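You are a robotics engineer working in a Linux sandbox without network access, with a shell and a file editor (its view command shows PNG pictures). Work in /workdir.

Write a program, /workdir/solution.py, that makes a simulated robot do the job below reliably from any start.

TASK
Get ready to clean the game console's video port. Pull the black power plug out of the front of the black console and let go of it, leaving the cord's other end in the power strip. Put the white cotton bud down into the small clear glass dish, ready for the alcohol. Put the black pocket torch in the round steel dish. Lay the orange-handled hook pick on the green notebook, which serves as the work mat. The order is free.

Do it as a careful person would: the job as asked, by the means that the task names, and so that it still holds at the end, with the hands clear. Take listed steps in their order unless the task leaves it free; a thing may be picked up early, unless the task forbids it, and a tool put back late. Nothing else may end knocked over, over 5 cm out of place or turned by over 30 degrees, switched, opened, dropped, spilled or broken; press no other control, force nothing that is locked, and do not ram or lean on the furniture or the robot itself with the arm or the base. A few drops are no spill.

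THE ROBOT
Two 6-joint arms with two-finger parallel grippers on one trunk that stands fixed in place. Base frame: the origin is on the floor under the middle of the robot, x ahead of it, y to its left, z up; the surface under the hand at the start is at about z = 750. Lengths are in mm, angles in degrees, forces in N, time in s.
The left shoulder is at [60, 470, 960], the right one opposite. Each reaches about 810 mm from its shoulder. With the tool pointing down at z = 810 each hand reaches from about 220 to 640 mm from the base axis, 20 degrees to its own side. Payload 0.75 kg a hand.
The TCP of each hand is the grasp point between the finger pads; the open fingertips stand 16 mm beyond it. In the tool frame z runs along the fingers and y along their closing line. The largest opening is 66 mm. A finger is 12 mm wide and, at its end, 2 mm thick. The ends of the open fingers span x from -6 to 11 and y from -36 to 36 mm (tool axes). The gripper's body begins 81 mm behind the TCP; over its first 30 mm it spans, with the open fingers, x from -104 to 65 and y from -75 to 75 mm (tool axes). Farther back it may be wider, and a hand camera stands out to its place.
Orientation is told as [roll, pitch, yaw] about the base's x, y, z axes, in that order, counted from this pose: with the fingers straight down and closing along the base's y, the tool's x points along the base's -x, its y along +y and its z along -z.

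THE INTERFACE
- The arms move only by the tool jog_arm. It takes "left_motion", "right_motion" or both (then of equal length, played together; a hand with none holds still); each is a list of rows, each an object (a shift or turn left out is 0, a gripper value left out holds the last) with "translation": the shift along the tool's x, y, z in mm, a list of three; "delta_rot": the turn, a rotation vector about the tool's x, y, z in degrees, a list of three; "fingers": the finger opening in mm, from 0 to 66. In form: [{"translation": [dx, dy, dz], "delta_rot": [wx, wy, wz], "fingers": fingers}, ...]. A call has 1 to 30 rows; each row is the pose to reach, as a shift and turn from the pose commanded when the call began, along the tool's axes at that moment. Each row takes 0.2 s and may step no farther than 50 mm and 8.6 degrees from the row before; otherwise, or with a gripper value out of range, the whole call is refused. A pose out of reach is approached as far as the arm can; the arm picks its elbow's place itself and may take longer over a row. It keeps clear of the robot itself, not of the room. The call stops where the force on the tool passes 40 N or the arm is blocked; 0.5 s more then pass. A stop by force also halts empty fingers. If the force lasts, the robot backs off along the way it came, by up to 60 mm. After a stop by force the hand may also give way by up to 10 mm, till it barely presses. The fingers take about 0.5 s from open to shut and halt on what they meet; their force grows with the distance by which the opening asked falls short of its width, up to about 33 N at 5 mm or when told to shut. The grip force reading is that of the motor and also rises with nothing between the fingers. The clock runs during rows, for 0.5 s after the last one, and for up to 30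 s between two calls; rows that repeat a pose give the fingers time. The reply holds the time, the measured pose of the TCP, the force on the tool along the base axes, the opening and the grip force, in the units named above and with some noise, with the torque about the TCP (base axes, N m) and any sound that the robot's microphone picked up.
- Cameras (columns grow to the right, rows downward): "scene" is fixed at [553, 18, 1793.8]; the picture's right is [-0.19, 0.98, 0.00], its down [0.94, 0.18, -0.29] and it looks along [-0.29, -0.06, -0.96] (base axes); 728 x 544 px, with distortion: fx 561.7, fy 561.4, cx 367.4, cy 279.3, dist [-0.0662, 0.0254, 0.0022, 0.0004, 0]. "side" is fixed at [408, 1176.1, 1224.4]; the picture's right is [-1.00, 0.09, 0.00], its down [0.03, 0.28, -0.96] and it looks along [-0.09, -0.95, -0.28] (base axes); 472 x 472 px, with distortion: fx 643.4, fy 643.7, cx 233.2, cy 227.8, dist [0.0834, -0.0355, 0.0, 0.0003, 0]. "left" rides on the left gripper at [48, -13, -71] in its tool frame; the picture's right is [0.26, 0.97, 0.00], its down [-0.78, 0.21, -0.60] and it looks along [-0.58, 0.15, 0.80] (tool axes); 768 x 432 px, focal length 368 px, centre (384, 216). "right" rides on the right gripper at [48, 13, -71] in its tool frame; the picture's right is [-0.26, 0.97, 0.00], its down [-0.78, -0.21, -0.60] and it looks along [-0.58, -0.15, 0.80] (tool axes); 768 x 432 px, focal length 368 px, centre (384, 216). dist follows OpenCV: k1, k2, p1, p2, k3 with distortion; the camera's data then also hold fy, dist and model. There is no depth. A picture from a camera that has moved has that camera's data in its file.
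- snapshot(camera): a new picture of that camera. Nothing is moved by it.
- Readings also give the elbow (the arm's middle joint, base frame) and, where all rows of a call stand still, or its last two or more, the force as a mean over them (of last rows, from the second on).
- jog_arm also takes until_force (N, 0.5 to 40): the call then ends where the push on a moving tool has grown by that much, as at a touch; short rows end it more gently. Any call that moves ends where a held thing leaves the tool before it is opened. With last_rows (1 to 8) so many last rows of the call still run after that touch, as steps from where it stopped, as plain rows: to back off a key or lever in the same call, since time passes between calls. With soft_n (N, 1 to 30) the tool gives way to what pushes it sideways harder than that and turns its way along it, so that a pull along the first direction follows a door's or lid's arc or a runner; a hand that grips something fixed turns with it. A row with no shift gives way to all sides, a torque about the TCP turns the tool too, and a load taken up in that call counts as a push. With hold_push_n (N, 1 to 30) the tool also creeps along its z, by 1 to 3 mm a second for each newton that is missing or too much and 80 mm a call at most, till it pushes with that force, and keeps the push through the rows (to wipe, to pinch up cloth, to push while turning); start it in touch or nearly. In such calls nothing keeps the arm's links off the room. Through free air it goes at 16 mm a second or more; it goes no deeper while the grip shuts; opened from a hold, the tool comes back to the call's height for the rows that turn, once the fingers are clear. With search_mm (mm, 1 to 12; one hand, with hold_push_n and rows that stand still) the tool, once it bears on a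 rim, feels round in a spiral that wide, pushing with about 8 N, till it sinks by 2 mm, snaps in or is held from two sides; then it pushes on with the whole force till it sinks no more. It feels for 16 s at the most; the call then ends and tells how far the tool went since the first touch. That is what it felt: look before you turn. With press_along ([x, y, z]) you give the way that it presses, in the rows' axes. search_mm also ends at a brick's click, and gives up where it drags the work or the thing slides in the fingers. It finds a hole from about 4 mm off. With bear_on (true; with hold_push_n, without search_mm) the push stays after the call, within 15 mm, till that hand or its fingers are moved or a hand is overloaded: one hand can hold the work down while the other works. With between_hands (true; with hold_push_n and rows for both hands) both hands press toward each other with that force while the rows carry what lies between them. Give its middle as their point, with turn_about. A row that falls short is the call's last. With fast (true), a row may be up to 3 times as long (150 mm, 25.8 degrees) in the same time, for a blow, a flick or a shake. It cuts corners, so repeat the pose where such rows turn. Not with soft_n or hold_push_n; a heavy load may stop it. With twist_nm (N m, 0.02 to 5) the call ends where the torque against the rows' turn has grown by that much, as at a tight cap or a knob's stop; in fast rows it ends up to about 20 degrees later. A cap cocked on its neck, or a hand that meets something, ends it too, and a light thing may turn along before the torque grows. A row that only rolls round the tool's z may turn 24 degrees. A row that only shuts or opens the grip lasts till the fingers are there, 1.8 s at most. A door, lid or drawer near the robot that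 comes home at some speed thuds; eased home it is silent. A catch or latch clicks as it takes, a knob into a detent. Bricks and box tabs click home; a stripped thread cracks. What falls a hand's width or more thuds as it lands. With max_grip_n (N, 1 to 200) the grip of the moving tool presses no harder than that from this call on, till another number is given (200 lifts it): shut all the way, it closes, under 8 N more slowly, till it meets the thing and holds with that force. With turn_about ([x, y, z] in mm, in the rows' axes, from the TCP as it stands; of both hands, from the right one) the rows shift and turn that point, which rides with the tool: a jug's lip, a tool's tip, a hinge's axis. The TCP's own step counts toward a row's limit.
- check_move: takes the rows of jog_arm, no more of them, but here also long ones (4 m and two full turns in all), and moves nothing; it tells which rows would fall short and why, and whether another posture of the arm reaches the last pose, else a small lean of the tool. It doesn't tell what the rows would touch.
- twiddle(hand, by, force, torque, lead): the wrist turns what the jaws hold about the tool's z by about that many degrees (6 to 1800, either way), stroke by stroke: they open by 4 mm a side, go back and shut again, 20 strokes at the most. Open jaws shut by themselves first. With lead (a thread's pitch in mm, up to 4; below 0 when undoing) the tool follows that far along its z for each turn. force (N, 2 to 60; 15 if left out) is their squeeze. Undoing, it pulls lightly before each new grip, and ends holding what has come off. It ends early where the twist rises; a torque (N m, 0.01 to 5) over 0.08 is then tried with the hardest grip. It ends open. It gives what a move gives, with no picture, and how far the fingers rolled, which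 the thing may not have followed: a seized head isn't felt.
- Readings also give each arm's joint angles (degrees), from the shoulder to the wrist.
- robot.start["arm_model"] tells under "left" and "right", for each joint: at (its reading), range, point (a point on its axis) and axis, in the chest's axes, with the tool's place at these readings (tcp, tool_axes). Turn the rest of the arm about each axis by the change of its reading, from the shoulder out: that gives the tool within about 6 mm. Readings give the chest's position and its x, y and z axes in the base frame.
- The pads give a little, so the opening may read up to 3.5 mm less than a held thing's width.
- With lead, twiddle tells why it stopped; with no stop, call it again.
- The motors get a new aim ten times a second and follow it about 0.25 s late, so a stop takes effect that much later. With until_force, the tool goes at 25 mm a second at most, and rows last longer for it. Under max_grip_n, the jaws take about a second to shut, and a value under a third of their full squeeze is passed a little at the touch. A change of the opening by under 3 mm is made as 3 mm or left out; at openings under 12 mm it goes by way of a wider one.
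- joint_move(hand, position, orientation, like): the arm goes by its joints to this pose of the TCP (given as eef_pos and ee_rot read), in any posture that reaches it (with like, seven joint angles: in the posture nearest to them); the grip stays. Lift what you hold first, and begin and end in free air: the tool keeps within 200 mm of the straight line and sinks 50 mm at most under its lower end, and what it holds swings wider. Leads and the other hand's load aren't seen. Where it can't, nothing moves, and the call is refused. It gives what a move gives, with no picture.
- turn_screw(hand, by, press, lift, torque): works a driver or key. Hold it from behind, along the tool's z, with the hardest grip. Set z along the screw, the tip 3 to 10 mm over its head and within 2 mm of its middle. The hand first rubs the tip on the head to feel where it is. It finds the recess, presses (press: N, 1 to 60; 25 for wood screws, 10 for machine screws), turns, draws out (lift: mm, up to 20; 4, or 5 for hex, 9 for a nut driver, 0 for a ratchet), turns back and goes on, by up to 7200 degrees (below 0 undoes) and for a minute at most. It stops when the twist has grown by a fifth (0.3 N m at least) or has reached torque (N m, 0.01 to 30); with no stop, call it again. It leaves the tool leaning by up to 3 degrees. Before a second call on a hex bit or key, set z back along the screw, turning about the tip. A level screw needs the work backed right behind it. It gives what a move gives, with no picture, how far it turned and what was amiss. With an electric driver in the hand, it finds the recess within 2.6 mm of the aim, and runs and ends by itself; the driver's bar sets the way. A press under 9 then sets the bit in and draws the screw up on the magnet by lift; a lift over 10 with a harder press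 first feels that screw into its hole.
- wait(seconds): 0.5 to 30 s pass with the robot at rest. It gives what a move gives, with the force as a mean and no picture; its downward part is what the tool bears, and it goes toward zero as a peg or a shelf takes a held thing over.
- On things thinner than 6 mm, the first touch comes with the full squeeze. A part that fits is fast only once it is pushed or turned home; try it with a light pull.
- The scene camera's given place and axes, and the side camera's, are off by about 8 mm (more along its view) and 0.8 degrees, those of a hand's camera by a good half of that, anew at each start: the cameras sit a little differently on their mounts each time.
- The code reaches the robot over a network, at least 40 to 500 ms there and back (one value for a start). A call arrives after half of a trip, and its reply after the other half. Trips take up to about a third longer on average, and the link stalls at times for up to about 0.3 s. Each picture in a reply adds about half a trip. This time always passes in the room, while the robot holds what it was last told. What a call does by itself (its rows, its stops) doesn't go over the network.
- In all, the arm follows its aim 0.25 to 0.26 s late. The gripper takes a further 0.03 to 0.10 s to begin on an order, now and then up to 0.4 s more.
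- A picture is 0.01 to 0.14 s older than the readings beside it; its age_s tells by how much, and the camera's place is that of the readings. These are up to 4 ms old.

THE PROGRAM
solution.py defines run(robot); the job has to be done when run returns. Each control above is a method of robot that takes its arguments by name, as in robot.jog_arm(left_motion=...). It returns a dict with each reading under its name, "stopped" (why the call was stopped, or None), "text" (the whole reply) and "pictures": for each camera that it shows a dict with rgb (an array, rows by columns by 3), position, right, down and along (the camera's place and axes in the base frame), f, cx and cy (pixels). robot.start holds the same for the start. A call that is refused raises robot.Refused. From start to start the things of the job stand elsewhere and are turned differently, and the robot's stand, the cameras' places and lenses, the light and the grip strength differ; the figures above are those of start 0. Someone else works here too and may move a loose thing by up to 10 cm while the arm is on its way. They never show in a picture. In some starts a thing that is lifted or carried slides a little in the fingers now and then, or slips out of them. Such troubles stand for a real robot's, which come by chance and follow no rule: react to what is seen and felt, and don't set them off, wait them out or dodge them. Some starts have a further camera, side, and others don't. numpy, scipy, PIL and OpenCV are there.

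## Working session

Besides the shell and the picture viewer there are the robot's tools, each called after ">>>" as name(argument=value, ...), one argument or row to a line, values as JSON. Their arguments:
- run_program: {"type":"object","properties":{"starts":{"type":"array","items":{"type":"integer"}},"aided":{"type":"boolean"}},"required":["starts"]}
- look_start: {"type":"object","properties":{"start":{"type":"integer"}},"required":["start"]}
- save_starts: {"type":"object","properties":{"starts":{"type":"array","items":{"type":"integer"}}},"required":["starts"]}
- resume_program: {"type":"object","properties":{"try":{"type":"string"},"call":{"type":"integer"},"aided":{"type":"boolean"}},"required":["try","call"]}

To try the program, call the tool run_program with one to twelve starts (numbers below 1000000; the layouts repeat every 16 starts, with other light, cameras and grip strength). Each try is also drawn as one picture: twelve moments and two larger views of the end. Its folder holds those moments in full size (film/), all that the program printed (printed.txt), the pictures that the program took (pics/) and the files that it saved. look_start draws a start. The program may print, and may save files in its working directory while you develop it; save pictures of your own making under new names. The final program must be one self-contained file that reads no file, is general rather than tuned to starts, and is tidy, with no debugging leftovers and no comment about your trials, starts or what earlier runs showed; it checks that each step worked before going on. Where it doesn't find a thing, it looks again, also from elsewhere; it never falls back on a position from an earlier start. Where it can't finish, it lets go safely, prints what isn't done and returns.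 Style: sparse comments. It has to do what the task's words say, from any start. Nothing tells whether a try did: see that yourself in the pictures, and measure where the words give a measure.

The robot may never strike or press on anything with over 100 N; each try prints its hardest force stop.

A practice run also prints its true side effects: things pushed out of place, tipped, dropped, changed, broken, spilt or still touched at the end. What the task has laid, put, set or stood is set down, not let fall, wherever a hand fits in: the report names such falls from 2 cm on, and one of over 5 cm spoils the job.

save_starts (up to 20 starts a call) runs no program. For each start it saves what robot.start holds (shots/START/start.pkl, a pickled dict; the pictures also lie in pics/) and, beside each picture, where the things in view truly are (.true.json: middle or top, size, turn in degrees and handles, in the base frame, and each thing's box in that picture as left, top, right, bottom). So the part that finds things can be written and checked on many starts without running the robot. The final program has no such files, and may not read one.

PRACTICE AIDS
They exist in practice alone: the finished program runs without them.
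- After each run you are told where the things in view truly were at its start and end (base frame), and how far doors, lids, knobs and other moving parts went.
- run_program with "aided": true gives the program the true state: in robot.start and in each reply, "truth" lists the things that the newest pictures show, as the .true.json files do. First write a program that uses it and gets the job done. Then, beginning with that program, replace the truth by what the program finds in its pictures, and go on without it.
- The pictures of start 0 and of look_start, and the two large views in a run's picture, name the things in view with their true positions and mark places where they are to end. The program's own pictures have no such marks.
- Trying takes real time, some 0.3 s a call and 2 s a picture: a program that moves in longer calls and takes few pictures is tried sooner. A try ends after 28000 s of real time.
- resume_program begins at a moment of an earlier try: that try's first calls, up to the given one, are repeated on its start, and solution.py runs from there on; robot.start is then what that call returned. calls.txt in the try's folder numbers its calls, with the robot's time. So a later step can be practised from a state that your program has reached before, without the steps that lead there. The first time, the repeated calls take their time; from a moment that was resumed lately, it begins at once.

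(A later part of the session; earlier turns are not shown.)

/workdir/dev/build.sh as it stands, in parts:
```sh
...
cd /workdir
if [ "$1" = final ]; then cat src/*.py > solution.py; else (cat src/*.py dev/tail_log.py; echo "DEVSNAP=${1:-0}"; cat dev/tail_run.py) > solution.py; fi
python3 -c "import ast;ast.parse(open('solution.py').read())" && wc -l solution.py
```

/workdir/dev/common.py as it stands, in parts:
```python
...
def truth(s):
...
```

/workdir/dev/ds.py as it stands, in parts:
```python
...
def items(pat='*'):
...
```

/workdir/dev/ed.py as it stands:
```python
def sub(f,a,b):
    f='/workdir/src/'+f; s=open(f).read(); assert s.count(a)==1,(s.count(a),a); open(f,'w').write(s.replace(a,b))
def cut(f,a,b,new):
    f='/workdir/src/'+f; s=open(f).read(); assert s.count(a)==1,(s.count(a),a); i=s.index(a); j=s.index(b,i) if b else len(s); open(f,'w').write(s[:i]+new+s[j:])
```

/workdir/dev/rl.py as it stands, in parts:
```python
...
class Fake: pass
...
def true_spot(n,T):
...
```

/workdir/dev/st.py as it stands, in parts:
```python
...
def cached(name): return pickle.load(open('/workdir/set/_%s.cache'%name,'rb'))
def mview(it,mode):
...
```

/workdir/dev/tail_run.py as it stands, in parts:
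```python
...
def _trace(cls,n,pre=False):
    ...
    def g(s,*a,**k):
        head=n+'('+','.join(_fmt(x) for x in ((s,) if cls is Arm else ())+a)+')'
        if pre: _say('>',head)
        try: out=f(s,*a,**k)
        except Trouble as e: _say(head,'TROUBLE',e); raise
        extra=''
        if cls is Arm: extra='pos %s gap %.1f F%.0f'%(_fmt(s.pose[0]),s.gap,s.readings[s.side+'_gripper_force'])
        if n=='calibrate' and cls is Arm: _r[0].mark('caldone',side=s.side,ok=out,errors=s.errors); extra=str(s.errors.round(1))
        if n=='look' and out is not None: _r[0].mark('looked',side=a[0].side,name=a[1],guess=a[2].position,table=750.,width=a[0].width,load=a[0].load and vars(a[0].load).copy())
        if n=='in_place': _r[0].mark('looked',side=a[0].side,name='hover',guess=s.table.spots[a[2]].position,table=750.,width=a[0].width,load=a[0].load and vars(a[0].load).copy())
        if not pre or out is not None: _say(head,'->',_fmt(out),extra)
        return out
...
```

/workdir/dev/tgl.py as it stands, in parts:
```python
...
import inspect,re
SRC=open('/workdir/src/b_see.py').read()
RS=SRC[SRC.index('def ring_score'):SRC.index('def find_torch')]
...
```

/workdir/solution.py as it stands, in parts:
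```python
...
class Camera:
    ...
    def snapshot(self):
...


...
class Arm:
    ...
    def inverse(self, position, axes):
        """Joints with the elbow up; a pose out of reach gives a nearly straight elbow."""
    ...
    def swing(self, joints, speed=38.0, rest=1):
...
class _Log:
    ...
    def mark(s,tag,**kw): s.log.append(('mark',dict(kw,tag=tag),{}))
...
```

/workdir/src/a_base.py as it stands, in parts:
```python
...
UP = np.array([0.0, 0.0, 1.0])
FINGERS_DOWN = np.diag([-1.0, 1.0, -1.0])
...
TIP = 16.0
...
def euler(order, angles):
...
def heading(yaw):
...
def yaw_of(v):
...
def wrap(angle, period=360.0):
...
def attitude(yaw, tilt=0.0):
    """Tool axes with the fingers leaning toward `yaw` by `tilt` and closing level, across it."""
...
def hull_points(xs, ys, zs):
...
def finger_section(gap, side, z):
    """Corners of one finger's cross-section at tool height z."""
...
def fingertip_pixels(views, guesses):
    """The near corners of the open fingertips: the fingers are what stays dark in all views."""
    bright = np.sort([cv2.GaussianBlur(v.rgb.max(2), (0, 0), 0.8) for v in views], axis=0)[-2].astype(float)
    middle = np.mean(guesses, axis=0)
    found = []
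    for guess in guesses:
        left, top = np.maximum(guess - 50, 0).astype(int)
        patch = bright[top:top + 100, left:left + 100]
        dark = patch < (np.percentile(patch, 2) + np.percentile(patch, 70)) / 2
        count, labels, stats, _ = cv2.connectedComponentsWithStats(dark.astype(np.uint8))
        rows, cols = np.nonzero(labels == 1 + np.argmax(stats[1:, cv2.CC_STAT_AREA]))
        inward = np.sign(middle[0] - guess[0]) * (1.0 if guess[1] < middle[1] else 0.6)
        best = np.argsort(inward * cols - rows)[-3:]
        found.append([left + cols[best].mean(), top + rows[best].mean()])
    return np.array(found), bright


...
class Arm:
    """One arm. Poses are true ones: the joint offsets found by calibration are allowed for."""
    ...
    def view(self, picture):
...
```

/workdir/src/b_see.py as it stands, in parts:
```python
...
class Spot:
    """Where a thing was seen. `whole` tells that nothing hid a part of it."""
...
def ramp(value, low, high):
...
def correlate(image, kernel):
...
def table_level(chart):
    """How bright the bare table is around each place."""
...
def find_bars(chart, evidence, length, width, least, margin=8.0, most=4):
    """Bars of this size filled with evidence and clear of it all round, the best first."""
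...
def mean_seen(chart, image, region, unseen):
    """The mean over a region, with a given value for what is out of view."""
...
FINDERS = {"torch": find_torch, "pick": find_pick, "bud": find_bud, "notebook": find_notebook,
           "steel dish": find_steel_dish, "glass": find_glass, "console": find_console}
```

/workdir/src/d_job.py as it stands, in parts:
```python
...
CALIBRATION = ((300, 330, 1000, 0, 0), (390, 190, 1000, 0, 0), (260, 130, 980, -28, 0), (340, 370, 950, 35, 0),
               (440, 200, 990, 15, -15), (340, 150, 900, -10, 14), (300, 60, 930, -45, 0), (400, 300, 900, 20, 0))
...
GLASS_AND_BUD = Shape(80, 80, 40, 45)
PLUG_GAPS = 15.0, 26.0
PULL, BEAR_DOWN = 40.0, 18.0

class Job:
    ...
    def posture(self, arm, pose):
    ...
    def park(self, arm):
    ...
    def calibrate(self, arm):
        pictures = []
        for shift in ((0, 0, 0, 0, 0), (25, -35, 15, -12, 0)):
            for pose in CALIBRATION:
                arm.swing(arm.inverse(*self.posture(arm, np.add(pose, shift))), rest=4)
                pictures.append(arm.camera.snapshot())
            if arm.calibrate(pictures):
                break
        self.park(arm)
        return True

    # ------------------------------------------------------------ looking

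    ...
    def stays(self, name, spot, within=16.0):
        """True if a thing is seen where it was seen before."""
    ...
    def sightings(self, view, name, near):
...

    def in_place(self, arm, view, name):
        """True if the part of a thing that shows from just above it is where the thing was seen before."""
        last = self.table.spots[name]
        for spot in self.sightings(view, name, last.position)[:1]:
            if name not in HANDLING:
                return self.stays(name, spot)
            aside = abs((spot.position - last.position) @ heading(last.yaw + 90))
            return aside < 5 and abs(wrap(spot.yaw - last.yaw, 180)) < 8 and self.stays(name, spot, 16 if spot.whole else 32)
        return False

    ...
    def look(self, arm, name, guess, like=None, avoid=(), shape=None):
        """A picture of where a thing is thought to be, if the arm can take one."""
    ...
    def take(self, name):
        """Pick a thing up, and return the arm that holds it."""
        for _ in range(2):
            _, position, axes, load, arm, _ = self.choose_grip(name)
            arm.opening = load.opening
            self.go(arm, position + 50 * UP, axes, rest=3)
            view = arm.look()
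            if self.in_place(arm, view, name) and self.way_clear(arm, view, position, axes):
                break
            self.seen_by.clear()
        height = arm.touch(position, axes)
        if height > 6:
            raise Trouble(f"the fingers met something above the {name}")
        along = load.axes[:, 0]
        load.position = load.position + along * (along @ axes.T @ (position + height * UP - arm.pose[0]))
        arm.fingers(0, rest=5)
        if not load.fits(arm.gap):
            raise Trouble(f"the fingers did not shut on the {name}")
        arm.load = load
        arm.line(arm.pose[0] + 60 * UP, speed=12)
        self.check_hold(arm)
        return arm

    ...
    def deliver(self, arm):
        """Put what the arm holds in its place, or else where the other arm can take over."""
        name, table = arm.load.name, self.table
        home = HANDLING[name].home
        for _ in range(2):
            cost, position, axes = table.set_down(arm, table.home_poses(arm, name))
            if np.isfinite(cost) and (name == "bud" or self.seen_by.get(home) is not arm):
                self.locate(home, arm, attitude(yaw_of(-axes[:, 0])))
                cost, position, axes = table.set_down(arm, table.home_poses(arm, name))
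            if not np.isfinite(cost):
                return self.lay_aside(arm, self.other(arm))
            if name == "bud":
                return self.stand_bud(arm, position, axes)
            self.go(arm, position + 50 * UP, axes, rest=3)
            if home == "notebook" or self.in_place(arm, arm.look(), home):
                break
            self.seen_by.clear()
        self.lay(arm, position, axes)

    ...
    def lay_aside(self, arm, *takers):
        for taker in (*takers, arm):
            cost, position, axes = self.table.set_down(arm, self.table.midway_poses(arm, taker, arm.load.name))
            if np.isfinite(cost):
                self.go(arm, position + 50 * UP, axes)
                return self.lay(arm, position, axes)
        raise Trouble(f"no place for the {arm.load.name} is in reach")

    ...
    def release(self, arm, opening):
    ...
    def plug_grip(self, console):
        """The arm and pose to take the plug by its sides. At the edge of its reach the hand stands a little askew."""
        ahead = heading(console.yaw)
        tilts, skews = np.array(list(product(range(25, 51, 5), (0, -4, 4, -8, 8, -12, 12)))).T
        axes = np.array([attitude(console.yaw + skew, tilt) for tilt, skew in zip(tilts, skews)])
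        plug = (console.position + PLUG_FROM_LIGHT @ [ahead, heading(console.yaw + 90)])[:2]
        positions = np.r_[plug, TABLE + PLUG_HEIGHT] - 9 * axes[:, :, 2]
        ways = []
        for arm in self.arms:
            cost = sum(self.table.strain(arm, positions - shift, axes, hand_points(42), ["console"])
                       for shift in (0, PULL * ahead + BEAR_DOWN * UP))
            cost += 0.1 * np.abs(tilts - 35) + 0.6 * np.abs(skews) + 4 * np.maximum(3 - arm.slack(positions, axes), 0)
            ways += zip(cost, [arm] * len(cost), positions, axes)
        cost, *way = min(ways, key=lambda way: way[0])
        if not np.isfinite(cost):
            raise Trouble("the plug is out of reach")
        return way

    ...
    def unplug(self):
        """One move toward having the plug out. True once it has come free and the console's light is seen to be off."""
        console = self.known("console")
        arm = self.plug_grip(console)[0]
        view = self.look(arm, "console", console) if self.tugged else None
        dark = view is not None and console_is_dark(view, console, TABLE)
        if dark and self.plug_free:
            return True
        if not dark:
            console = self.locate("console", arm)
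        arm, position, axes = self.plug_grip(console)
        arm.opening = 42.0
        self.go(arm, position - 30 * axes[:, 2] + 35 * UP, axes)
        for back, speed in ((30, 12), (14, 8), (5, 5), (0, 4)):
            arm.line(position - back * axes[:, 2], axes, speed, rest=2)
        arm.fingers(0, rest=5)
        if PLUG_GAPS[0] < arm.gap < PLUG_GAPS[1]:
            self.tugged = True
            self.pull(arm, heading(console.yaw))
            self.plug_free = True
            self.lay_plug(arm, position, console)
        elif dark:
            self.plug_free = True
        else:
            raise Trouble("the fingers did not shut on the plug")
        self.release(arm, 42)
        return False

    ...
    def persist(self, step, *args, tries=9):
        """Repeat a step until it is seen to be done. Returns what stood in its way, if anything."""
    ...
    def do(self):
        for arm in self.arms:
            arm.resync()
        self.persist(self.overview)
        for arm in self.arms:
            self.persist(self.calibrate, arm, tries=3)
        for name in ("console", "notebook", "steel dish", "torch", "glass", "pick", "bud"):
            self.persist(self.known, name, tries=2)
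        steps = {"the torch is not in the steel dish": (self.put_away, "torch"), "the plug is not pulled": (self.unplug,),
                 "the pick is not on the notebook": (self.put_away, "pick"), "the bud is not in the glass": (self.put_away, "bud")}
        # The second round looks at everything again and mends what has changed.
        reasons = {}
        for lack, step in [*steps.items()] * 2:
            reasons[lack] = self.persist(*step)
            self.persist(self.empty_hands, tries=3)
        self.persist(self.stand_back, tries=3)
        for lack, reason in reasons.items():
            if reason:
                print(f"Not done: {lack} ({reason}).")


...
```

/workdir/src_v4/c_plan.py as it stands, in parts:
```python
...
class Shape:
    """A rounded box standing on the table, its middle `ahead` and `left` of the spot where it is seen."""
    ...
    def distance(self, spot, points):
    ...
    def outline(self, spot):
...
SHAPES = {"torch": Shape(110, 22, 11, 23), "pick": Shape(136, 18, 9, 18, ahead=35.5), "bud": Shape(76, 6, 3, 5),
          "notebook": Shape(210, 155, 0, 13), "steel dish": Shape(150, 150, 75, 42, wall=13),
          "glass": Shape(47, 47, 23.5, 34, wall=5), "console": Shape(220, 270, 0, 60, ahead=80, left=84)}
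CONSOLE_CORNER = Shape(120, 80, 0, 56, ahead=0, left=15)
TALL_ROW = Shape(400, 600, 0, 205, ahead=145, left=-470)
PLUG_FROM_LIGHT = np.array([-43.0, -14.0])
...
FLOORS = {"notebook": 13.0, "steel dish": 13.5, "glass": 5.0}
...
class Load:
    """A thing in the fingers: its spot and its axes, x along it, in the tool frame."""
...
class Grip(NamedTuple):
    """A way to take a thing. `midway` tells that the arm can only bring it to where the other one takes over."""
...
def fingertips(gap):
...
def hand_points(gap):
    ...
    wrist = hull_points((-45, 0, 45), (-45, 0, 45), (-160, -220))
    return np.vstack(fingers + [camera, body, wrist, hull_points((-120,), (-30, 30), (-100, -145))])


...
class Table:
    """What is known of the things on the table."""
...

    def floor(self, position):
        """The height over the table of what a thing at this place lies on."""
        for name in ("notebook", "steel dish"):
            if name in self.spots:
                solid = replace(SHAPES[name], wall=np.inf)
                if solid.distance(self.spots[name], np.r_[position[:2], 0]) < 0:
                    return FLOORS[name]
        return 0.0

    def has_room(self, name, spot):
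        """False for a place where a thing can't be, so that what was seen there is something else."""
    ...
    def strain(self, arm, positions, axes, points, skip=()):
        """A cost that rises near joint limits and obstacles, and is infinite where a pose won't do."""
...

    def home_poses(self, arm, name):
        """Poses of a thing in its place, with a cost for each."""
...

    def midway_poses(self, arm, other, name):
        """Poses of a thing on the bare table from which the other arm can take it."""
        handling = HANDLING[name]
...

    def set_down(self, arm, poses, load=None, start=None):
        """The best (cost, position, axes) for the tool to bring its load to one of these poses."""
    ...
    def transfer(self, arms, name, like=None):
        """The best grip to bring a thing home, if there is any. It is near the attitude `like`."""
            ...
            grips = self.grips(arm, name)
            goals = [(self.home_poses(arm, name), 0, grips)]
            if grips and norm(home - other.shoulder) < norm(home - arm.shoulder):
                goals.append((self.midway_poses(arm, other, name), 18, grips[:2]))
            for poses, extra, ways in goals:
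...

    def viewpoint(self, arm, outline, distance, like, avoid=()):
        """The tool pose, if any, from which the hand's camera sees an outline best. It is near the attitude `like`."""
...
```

```bash
cd /workdir; cp -r src src_v5; cd dev; python3 - <<'EOF'
from ed import *
sub('d_job.py','''        pictures = []
        for shift in ((0, 0, 0, 0, 0), (25, -35, 15, -12, 0)):
            for pose in CALIBRATION:
                arm.swing(arm.inverse(*self.posture(arm, np.add(pose, shift))), rest=4)
                pictures.append(arm.camera.snapshot())
            if arm.calibrate(pictures):
                break
        self.park(arm)
        return True
''','''        pictures = []
        for shift in ((0, 0, 0, 0, 0), (25, -35, 15, -12, 0)):
            for pose in CALIBRATION:
                arm.swing(arm.inverse(*self.posture(arm, np.add(pose, shift))), rest=4)
                pictures.append(arm.camera.snapshot())
            fits = arm.calibrate(pictures)
            if fits:
                break
        self.park(arm)
        return fits
''')
sub('d_job.py','self.persist(self.calibrate, arm, tries=3)','self.persist(self.calibrate, arm, tries=2)')
sub('d_job.py','''            self.persist(self.empty_hands, tries=3)
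        self.persist(self.stand_back, tries=3)
''','''            reasons["a hand is not empty"] = self.persist(self.empty_hands, tries=3)
        reasons["the hands are not clear of the work"] = self.persist(self.stand_back, tries=3)
''')
EOF
cd ..; dev/build.sh final; python3 - <<'EOF'
import ast,re,collections
src=open('/workdir/solution.py').read(); t=ast.parse(src)
words=collections.Counter(re.findall(r'[A-Za-z_]\w*',src))
defs=[n.name for n in ast.walk(t) if isinstance(n,(ast.FunctionDef,ast.ClassDef))]+[x.id for n in t.body if isinstance(n,ast.Assign) for tt in n.targets for x in ast.walk(tt) if isinstance(x,ast.Name)]
print('unused',[d for d in defs if words[d]<2])
for f in ast.walk(t):
    if isinstance(f,ast.FunctionDef):
        st={n.id for n in ast.walk(f) if isinstance(n,ast.Name) and isinstance(n.ctx,ast.Store)}|{a.arg for a in f.args.args}
        ld={n.id for n in ast.walk(f) if isinstance(n,ast.Name) and isinstance(n.ctx,ast.Load)}
        if st-ld-{'_','self'}: print(f.name,st-ld-{'_','self'})
L=src.split('\n'); print(sum(len(l)>120 for l in L),'lines over 120')
for i,l in enumerate(L):
    if len(l)>120: print(i+1,len(l),l.strip()[:200])
EOF
```

```text
1494 solution.py
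unused []
fingertip_pixels {'count'}
home_poses {'arm'}
midway_poses {'arm'}
in_place {'arm'}
24 lines over 120
151 122 self.rgb = cv2.remap(view.rgb, pixels, None, cv2.INTER_LINEAR, borderMode=cv2.BORDER_REPLICATE).astype(np.float32)
188 126 keys = [cv2.KeyPoint(*k.pt, k.size, 0, k.response, k.octave) for k in {k.pt: k for k in keys}.values() if k.size < 16]
541 126 score = correlate(inner, inside / inside.sum()) - correlate(evidence, flanks / flanks.sum() + 0.5 * ends / ends.sum())
585 135 score = correlate((down ** 2 - right ** 2) * gain, ring * np.cos(angle)) + correlate(2 * down * right * gain, ring * np.sin(angle))
609 139 ahead, behind = (np.log(mean_seen(chart, shade, end & flanks, 0.6) / mean_seen(chart, shade, end & core, 0.4)) for end in ends)
663 121 evidence = ramp(lines, 0.025, 0.085) * ramp(ground / level, 0.55, 0.7) * ramp(chart.gray / level, 0.93, 1.03) * white
693 125 return ramp(chart.gray / table_level(chart), 0.55, 0.75) * ramp(np.ptp(chart.rgb, axis=2) / (chart.gray + 10), 0.45, 0.3)
765 126 evidence = cv2.dilate(ramp((gray - ground) / (ground + 15), 0.03, 0.1), np.ones((3, 3), np.uint8)) * (1 - view.hidden)
872 121 fingers = [fingertips(gap)] + [finger_section(gap, side, z) for side in (-1, 1) for z in (TIP, 5, -8, -22, -40, -60)]
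911 138 inside = (replace(SHAPES[n], wall=np.inf).distance(self.spots[n], np.r_[spot.position[:2], 0]) for n in solids if n in self.spots)
923 134 return [other for other, spot in self.spots.items() if other != name and SHAPES[other].distance(spot, outline).min() < within]
944 129 ways += [Grip(cost, position, frame, Load(name, frame.T @ (middle - position), frame.T @ own_axes, opening), arm)
958 134 return base + 3 * UP - 11.5 * np.array([heading(y) for y in yaws]) + 35.5 * axes[:, :, 0], axes, 0.4 * np.abs(slopes - 50)
972 128 taking = [self.strain(other, positions + handling.places[0] * flip[0, 0] * axes[:, :, 0] + (TIP - handling.radius) * UP,
982 128 cost = poses[2] + 0.02 * turning + self.strain(arm, positions, axes, hand_points(load.opening), [load.name, "notebook"])
996 121 cost = way.cost + extra + self.set_down(arm, poses, way.load, arm.inverse(way.position, way.axes))[0]
1007 142 attitudes = np.array([attitude(yaw_of(-like[:, 0]) + spin, tilt) for spin in range(0, 360, 30) for tilt in (0, -15, 15, 30)] + [like])
1035 121 VIEW_DISTANCE = {"torch": 220, "pick": 220, "bud": 190, "notebook": 380, "steel dish": 290, "glass": 190, "console": 290}
1144 125 return aside < 5 and abs(wrap(spot.yaw - last.yaw, 180)) < 8 and self.stays(name, spot, 16 if spot.whole else 32)
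1150 122 return not any(spot.score > least and not self.stays(name, spot) and SHAPES[name].distance(spot, points).min() < 6
1151 134 for name, least in (("steel dish", 0.3), ("glass", 0.48)) for spot in self.sightings(view, name, position)[:1])
1391 129 cost = sum(self.table.strain(arm, places - overrun * ahead, frames, hand_points(42), ["console"]) for overrun in (0, 10))
1480 122 steps = {"the torch is not in the steel dish": (self.put_away, "torch"), "the plug is not pulled": (self.unplug,),
1481 131 "the pick is not on the notebook": (self.put_away, "pick"), "the bud is not in the glass": (self.put_away, "bud")}
```

```bash
cd /workdir/dev; python3 - <<'EOF'
from ed import *
A,B,C,D='a_base.py','b_see.py','c_plan.py','d_job.py'
sub(A,'count, labels, stats, _ =','_, labels, stats, _ =')
sub(A,'''        self.rgb = cv2.remap(view.rgb, pixels, None, cv2.INTER_LINEAR, borderMode=cv2.BORDER_REPLICATE).astype(np.float32)
''','''        self.rgb = np.float32(cv2.remap(view.rgb, pixels, None, cv2.INTER_LINEAR, borderMode=cv2.BORDER_REPLICATE))
''')
sub(A,'''        keys = [cv2.KeyPoint(*k.pt, k.size, 0, k.response, k.octave) for k in {k.pt: k for k in keys}.values() if k.size < 16]
''','''        distinct = {k.pt: k for k in keys}.values()
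        keys = [cv2.KeyPoint(*k.pt, k.size, 0, k.response, k.octave) for k in distinct if k.size < 16]
''')
sub(B,'''        score = correlate(inner, inside / inside.sum()) - correlate(evidence, flanks / flanks.sum() + 0.5 * ends / ends.sum())
''','''        around = flanks / flanks.sum() + 0.5 * ends / ends.sum()
        score = correlate(inner, inside / inside.sum()) - correlate(evidence, around)
''')
sub(B,'''    score = correlate((down ** 2 - right ** 2) * gain, ring * np.cos(angle)) + correlate(2 * down * right * gain, ring * np.sin(angle))
''','''    score = correlate((down ** 2 - right ** 2) * gain, ring * np.cos(angle))
    score += correlate(2 * down * right * gain, ring * np.sin(angle))
''')
sub(B,'''            ahead, behind = (np.log(mean_seen(chart, shade, end & flanks, 0.6) / mean_seen(chart, shade, end & core, 0.4)) for end in ends)
''','''            ahead, behind = (mean_seen(chart, shade, end & flanks, 0.6) / mean_seen(chart, shade, end & core, 0.4)
                             for end in ends)
''')
sub(B,'''    evidence = ramp(lines, 0.025, 0.085) * ramp(ground / level, 0.55, 0.7) * ramp(chart.gray / level, 0.93, 1.03) * white
    spots = find_bars(chart, evidence, 75''','''    evidence = ramp(lines, 0.025, 0.085) * ramp(ground / level, 0.55, 0.7) * ramp(chart.gray / level, 0.93, 1.03)
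    spots = find_bars(chart, evidence * white, 75''')
sub(B,'''    return ramp(chart.gray / table_level(chart), 0.55, 0.75) * ramp(np.ptp(chart.rgb, axis=2) / (chart.gray + 10), 0.45, 0.3)
''','''    colour = np.ptp(chart.rgb, axis=2) / (chart.gray + 10)
    return ramp(chart.gray / table_level(chart), 0.55, 0.75) * ramp(colour, 0.45, 0.3)
''')
sub(B,'''        evidence = cv2.dilate(ramp((gray - ground) / (ground + 15), 0.03, 0.1), np.ones((3, 3), np.uint8)) * (1 - view.hidden)
''','''        lines = ramp((gray - ground) / (ground + 15), 0.03, 0.1)
        evidence = cv2.dilate(lines, np.ones((3, 3), np.uint8)) * (1 - view.hidden)
''')
sub(C,'''    fingers = [fingertips(gap)] + [finger_section(gap, side, z) for side in (-1, 1) for z in (TIP, 5, -8, -22, -40, -60)]
''','''    fingers = [finger_section(gap, side, z) for side in (-1, 1) for z in (TIP, 5, -8, -22, -40, -60)]
''')
sub(C,'''    return np.vstack(fingers + [camera, body, wrist, hull_points((-120,), (-30, 30), (-100, -145))])
''','''    back = hull_points((-120,), (-30, 30), (-100, -145))
    return np.vstack([fingertips(gap), *fingers, camera, body, wrist, back])
''')
sub(C,'''        for name in ("notebook", "steel dish"):
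            if name in self.spots:
                solid = replace(SHAPES[name], wall=np.inf)
                if solid.distance(self.spots[name], np.r_[position[:2], 0]) < 0:
                    return FLOORS[name]
        return 0.0
''','''        return next((FLOORS[name] for name in ("notebook", "steel dish") if self.covers(name, position)), 0.0)
''')
sub(C,'''    def floor(self, position):
''','''    def covers(self, name, position):
        solid = replace(SHAPES[name], wall=np.inf)
        return name in self.spots and solid.distance(self.spots[name], np.r_[position[:2], 0]) < 0

    def floor(self, position):
''')
sub(C,'''        inside = (replace(SHAPES[n], wall=np.inf).distance(self.spots[n], np.r_[spot.position[:2], 0]) for n in solids if n in self.spots)
        return bool(np.all((low < spot.position[:2]) & (spot.position[:2] < high))) and min(inside, default=1) > 0
''','''        on_table = np.all((low < spot.position[:2]) & (spot.position[:2] < high))
        return on_table and not any(self.covers(solid, spot.position) for solid in solids)
''')
sub(C,'''        return [other for other, spot in self.spots.items() if other != name and SHAPES[other].distance(spot, outline).min() < within]
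''','''        return [other for other, spot in self.spots.items()
                if other != name and SHAPES[other].distance(spot, outline).min() < within]
''')
sub(C,'''                ways += [Grip(cost, position, frame, Load(name, frame.T @ (middle - position), frame.T @ own_axes, opening), arm)
                         for cost, position, frame in zip(costs, positions, axes) if np.isfinite(cost)]
''','''                for cost, position, frame in zip(costs, positions, axes):
                    if np.isfinite(cost):
                        load = Load(name, frame.T @ (middle - position), frame.T @ own_axes, opening)
                        ways.append(Grip(cost, position, frame, load, arm))
''')
sub(C,'''            return base + 3 * UP - 11.5 * np.array([heading(y) for y in yaws]) + 35.5 * axes[:, :, 0], axes, 0.4 * np.abs(slopes - 50)
''','''            feet = base + 3 * UP - 11.5 * np.array([heading(yaw) for yaw in yaws])
            return feet + 35.5 * axes[:, :, 0], axes, 0.4 * np.abs(slopes - 50)
''')
sub(C,'''        taking = [self.strain(other, positions + handling.places[0] * flip[0, 0] * axes[:, :, 0] + (TIP - handling.radius) * UP,
                              axes @ flip @ FINGERS_DOWN, hand_points(handling.openings[0]), [name])
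                  for flip in (np.eye(3), euler("Z", 180))]
''','''        above, hand = positions + (TIP - handling.radius) * UP, hand_points(handling.openings[0])
        taking = [self.strain(taker, above + handling.places[0] * frames[:, :, 0], frames @ FINGERS_DOWN, hand, [name])
                  for frames in (axes, axes @ euler("Z", 180))]
''')
sub(C,'''    def midway_poses(self, arm, other, name):
        """Poses of a thing on the bare table from which the other arm can take it."""''','''    def midway_poses(self, taker, name):
        """Poses of a thing on the bare table from which an arm can take it, with a cost for each."""''')
sub(C,'def home_poses(self, arm, name)','def home_poses(self, name)')
sub(C,'self.home_poses(arm, name)','self.home_poses(name)')
sub(C,'self.midway_poses(arm, other, name)','self.midway_poses(other, name)')
sub(C,'''        cost = poses[2] + 0.02 * turning + self.strain(arm, positions, axes, hand_points(load.opening), [load.name, "notebook"])
''','''        strain = self.strain(arm, positions, axes, hand_points(load.opening), [load.name, "notebook"])
        cost = poses[2] + 0.02 * turning + strain
''')
sub(C,'''                    cost = way.cost + extra + self.set_down(arm, poses, way.load, arm.inverse(way.position, way.axes))[0]
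''','''                    start = arm.inverse(way.position, way.axes)
                    cost = way.cost + extra + self.set_down(arm, poses, way.load, start)[0]
''')
sub(C,'''        attitudes = np.array([attitude(yaw_of(-like[:, 0]) + spin, tilt) for spin in range(0, 360, 30) for tilt in (0, -15, 15, 30)] + [like])
''','''        yaws = yaw_of(-like[:, 0]) + np.arange(0, 360, 30)
        attitudes = np.array([attitude(yaw, tilt) for yaw in yaws for tilt in (0, -15, 15, 30)] + [like])
''')
sub(D,'''"steel dish": 290, "glass": 190, "console": 290}''','''"steel dish": 290, "glass": 190,
                 "console": 290}''')
sub(D,'def in_place(self, arm, view, name)','def in_place(self, view, name)')
sub(D,'self.in_place(arm, view, name)','self.in_place(view, name)')
sub(D,'self.in_place(arm, arm.look(), home)','self.in_place(arm.look(), home)')
sub(D,'''            return aside < 5 and abs(wrap(spot.yaw - last.yaw, 180)) < 8 and self.stays(name, spot, 16 if spot.whole else 32)
''','''            askew = abs(wrap(spot.yaw - last.yaw, 180))
            return aside < 5 and askew < 8 and self.stays(name, spot, 16 if spot.whole else 32)
''')
sub(D,'''        return not any(spot.score > least and not self.stays(name, spot) and SHAPES[name].distance(spot, points).min() < 6
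                       for name, least in (("steel dish", 0.3), ("glass", 0.48)) for spot in self.sightings(view, name, position)[:1])
''','''        for name, least in (("steel dish", 0.3), ("glass", 0.48)):
            for spot in self.sightings(view, name, position)[:1]:
                if spot.score > least and not self.stays(name, spot) and SHAPES[name].distance(spot, points).min() < 6:
                    return False
        return True
''')
s=open('/workdir/src/'+D).read(); assert s.count('table.home_poses(arm, name)')==2
open('/workdir/src/'+D,'w').write(s.replace('table.home_poses(arm, name)','table.home_poses(name)'))
sub(D,'self.table.midway_poses(arm, taker, arm.load.name)','self.table.midway_poses(taker, arm.load.name)')
sub(D,'''        cost = sum(self.table.strain(arm, places - overrun * ahead, frames, hand_points(42), ["console"]) for overrun in (0, 10))
''','''        cost = sum(self.table.strain(arm, places - overrun * ahead, frames, hand_points(PLUG_OPENING), ["console"])
                   for overrun in (0, 10))
''')
sub(D,'''PLUG_GAPS = 15.0, 26.0
''','''PLUG_GAPS, PLUG_OPENING = (15.0, 26.0), 42.0
''')
sub(D,'axes, hand_points(42), ["console"])','axes, hand_points(PLUG_OPENING), ["console"])')
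sub(D,'arm.opening = 42.0','arm.opening = PLUG_OPENING')
sub(D,'self.release(arm, 42)','self.release(arm, PLUG_OPENING)')
sub(D,'''        steps = {"the torch is not in the steel dish": (self.put_away, "torch"), "the plug is not pulled": (self.unplug,),
                 "the pick is not on the notebook": (self.put_away, "pick"), "the bud is not in the glass": (self.put_away, "bud")}
''','''        steps = {"the torch is not in the steel dish": (self.put_away, "torch"),
                 "the plug is not pulled": (self.unplug,),
                 "the pick is not on the notebook": (self.put_away, "pick"),
                 "the bud is not in the glass": (self.put_away, "bud")}
''')
sub(C,'''TALL_ROW = Shape(''','''# Tall things stand to the console's right; the hands keep off that strip.
TALL_ROW = Shape(''')
s=open('tail_run.py').read()
s=s.replace("if n=='in_place': _r[0].mark('looked',side=a[0].side,name='hover',guess=s.table.spots[a[2]].position,table=750.,width=a[0].width,load=a[0].load and vars(a[0].load).copy())","pass")
open('tail_run.py','w').write(s)
EOF
cd ..; dev/build.sh final; awk 'length>120{print FILENAME": "FNR": "length}' solution.py; grep -n "#" solution.py | grep -v -- "-----"; cd dev; cat > teq.py <<'EOF'
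# the tidied planner and finders against the version before tidying
from st import *
O=types.ModuleType('O'); sys.modules['O']=O
exec(compile(''.join(open(f).read() for f in sorted(glob.glob('/workdir/src_v5/*.py'))),'O','exec'),O.__dict__)
bad=0;n=0
for s in range(0,16,2):
    d=load(s); T=truth(s); f=Fake(); f.start=d; res=[]
    for M in (O,S):
        arms=[M.Arm(f,side,dict(d)) for side in('left','right')]; t=M.Table()
        for name in NAMES:
            if NAMES[name] in T: c,yaw=true_spot(name,T); t.spots[name]=M.Spot(c,yaw)
        r=[]
        for name in S.HANDLING:
            p=t.transfer(arms,name); r+=[p.cost,*p.position,p.midway,t.floor(t.spots[name].position),t.has_room('glass',t.spots[name])]
            mp=t.midway_poses(arms[0],arms[1],name) if M is O else t.midway_poses(arms[1],name); r+=[mp[2][np.isfinite(mp[2])].sum()]
            v=t.viewpoint(p.arm,M.SHAPES[name].outline(t.spots[name]),200,p.axes); r+=[v[0],*v[1]]
        r+=[t.floor(t.spots[k].position) for k in('notebook','steel dish')]+[t.has_room('glass',t.spots['notebook'])]
        res.append(np.array(r,float))
    n+=1; bad+=not np.allclose(*res)
for name in NAMES:
    for it in cached(name)[::25]:
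        v=mview(it,'bal'); a,b=([(*x.position,x.yaw,x.score) for x in M.FINDERS[name](v,it['guess']-175,it['guess']+175,750.)] for M in (O,S))
        n+=1; bad+=not(len(a)==len(b) and np.allclose(a,b,atol=1e-3))
print(n,'compared',bad,'differ')
EOF
python3 teq.py
```

```text
1516 solution.py
24:# Joints: waist, shoulder, elbow, forearm roll, wrist pitch, wrist roll.
27:# How far the command has to lead a joint against its friction, backward and forward.
609:            # The body goes on, darker than its flanks, only on the tail's side.
813:# Tall things stand to the console's right; the hands keep off that strip.
965:            # Its lower end goes near the wall, or it would topple over the rim.
1045:# Poses as (x, y toward the arm's own side, z, yaw inward, tilt).
1504:        # The second round looks at everything again and mends what has changed.
49 compared 0 differ
```

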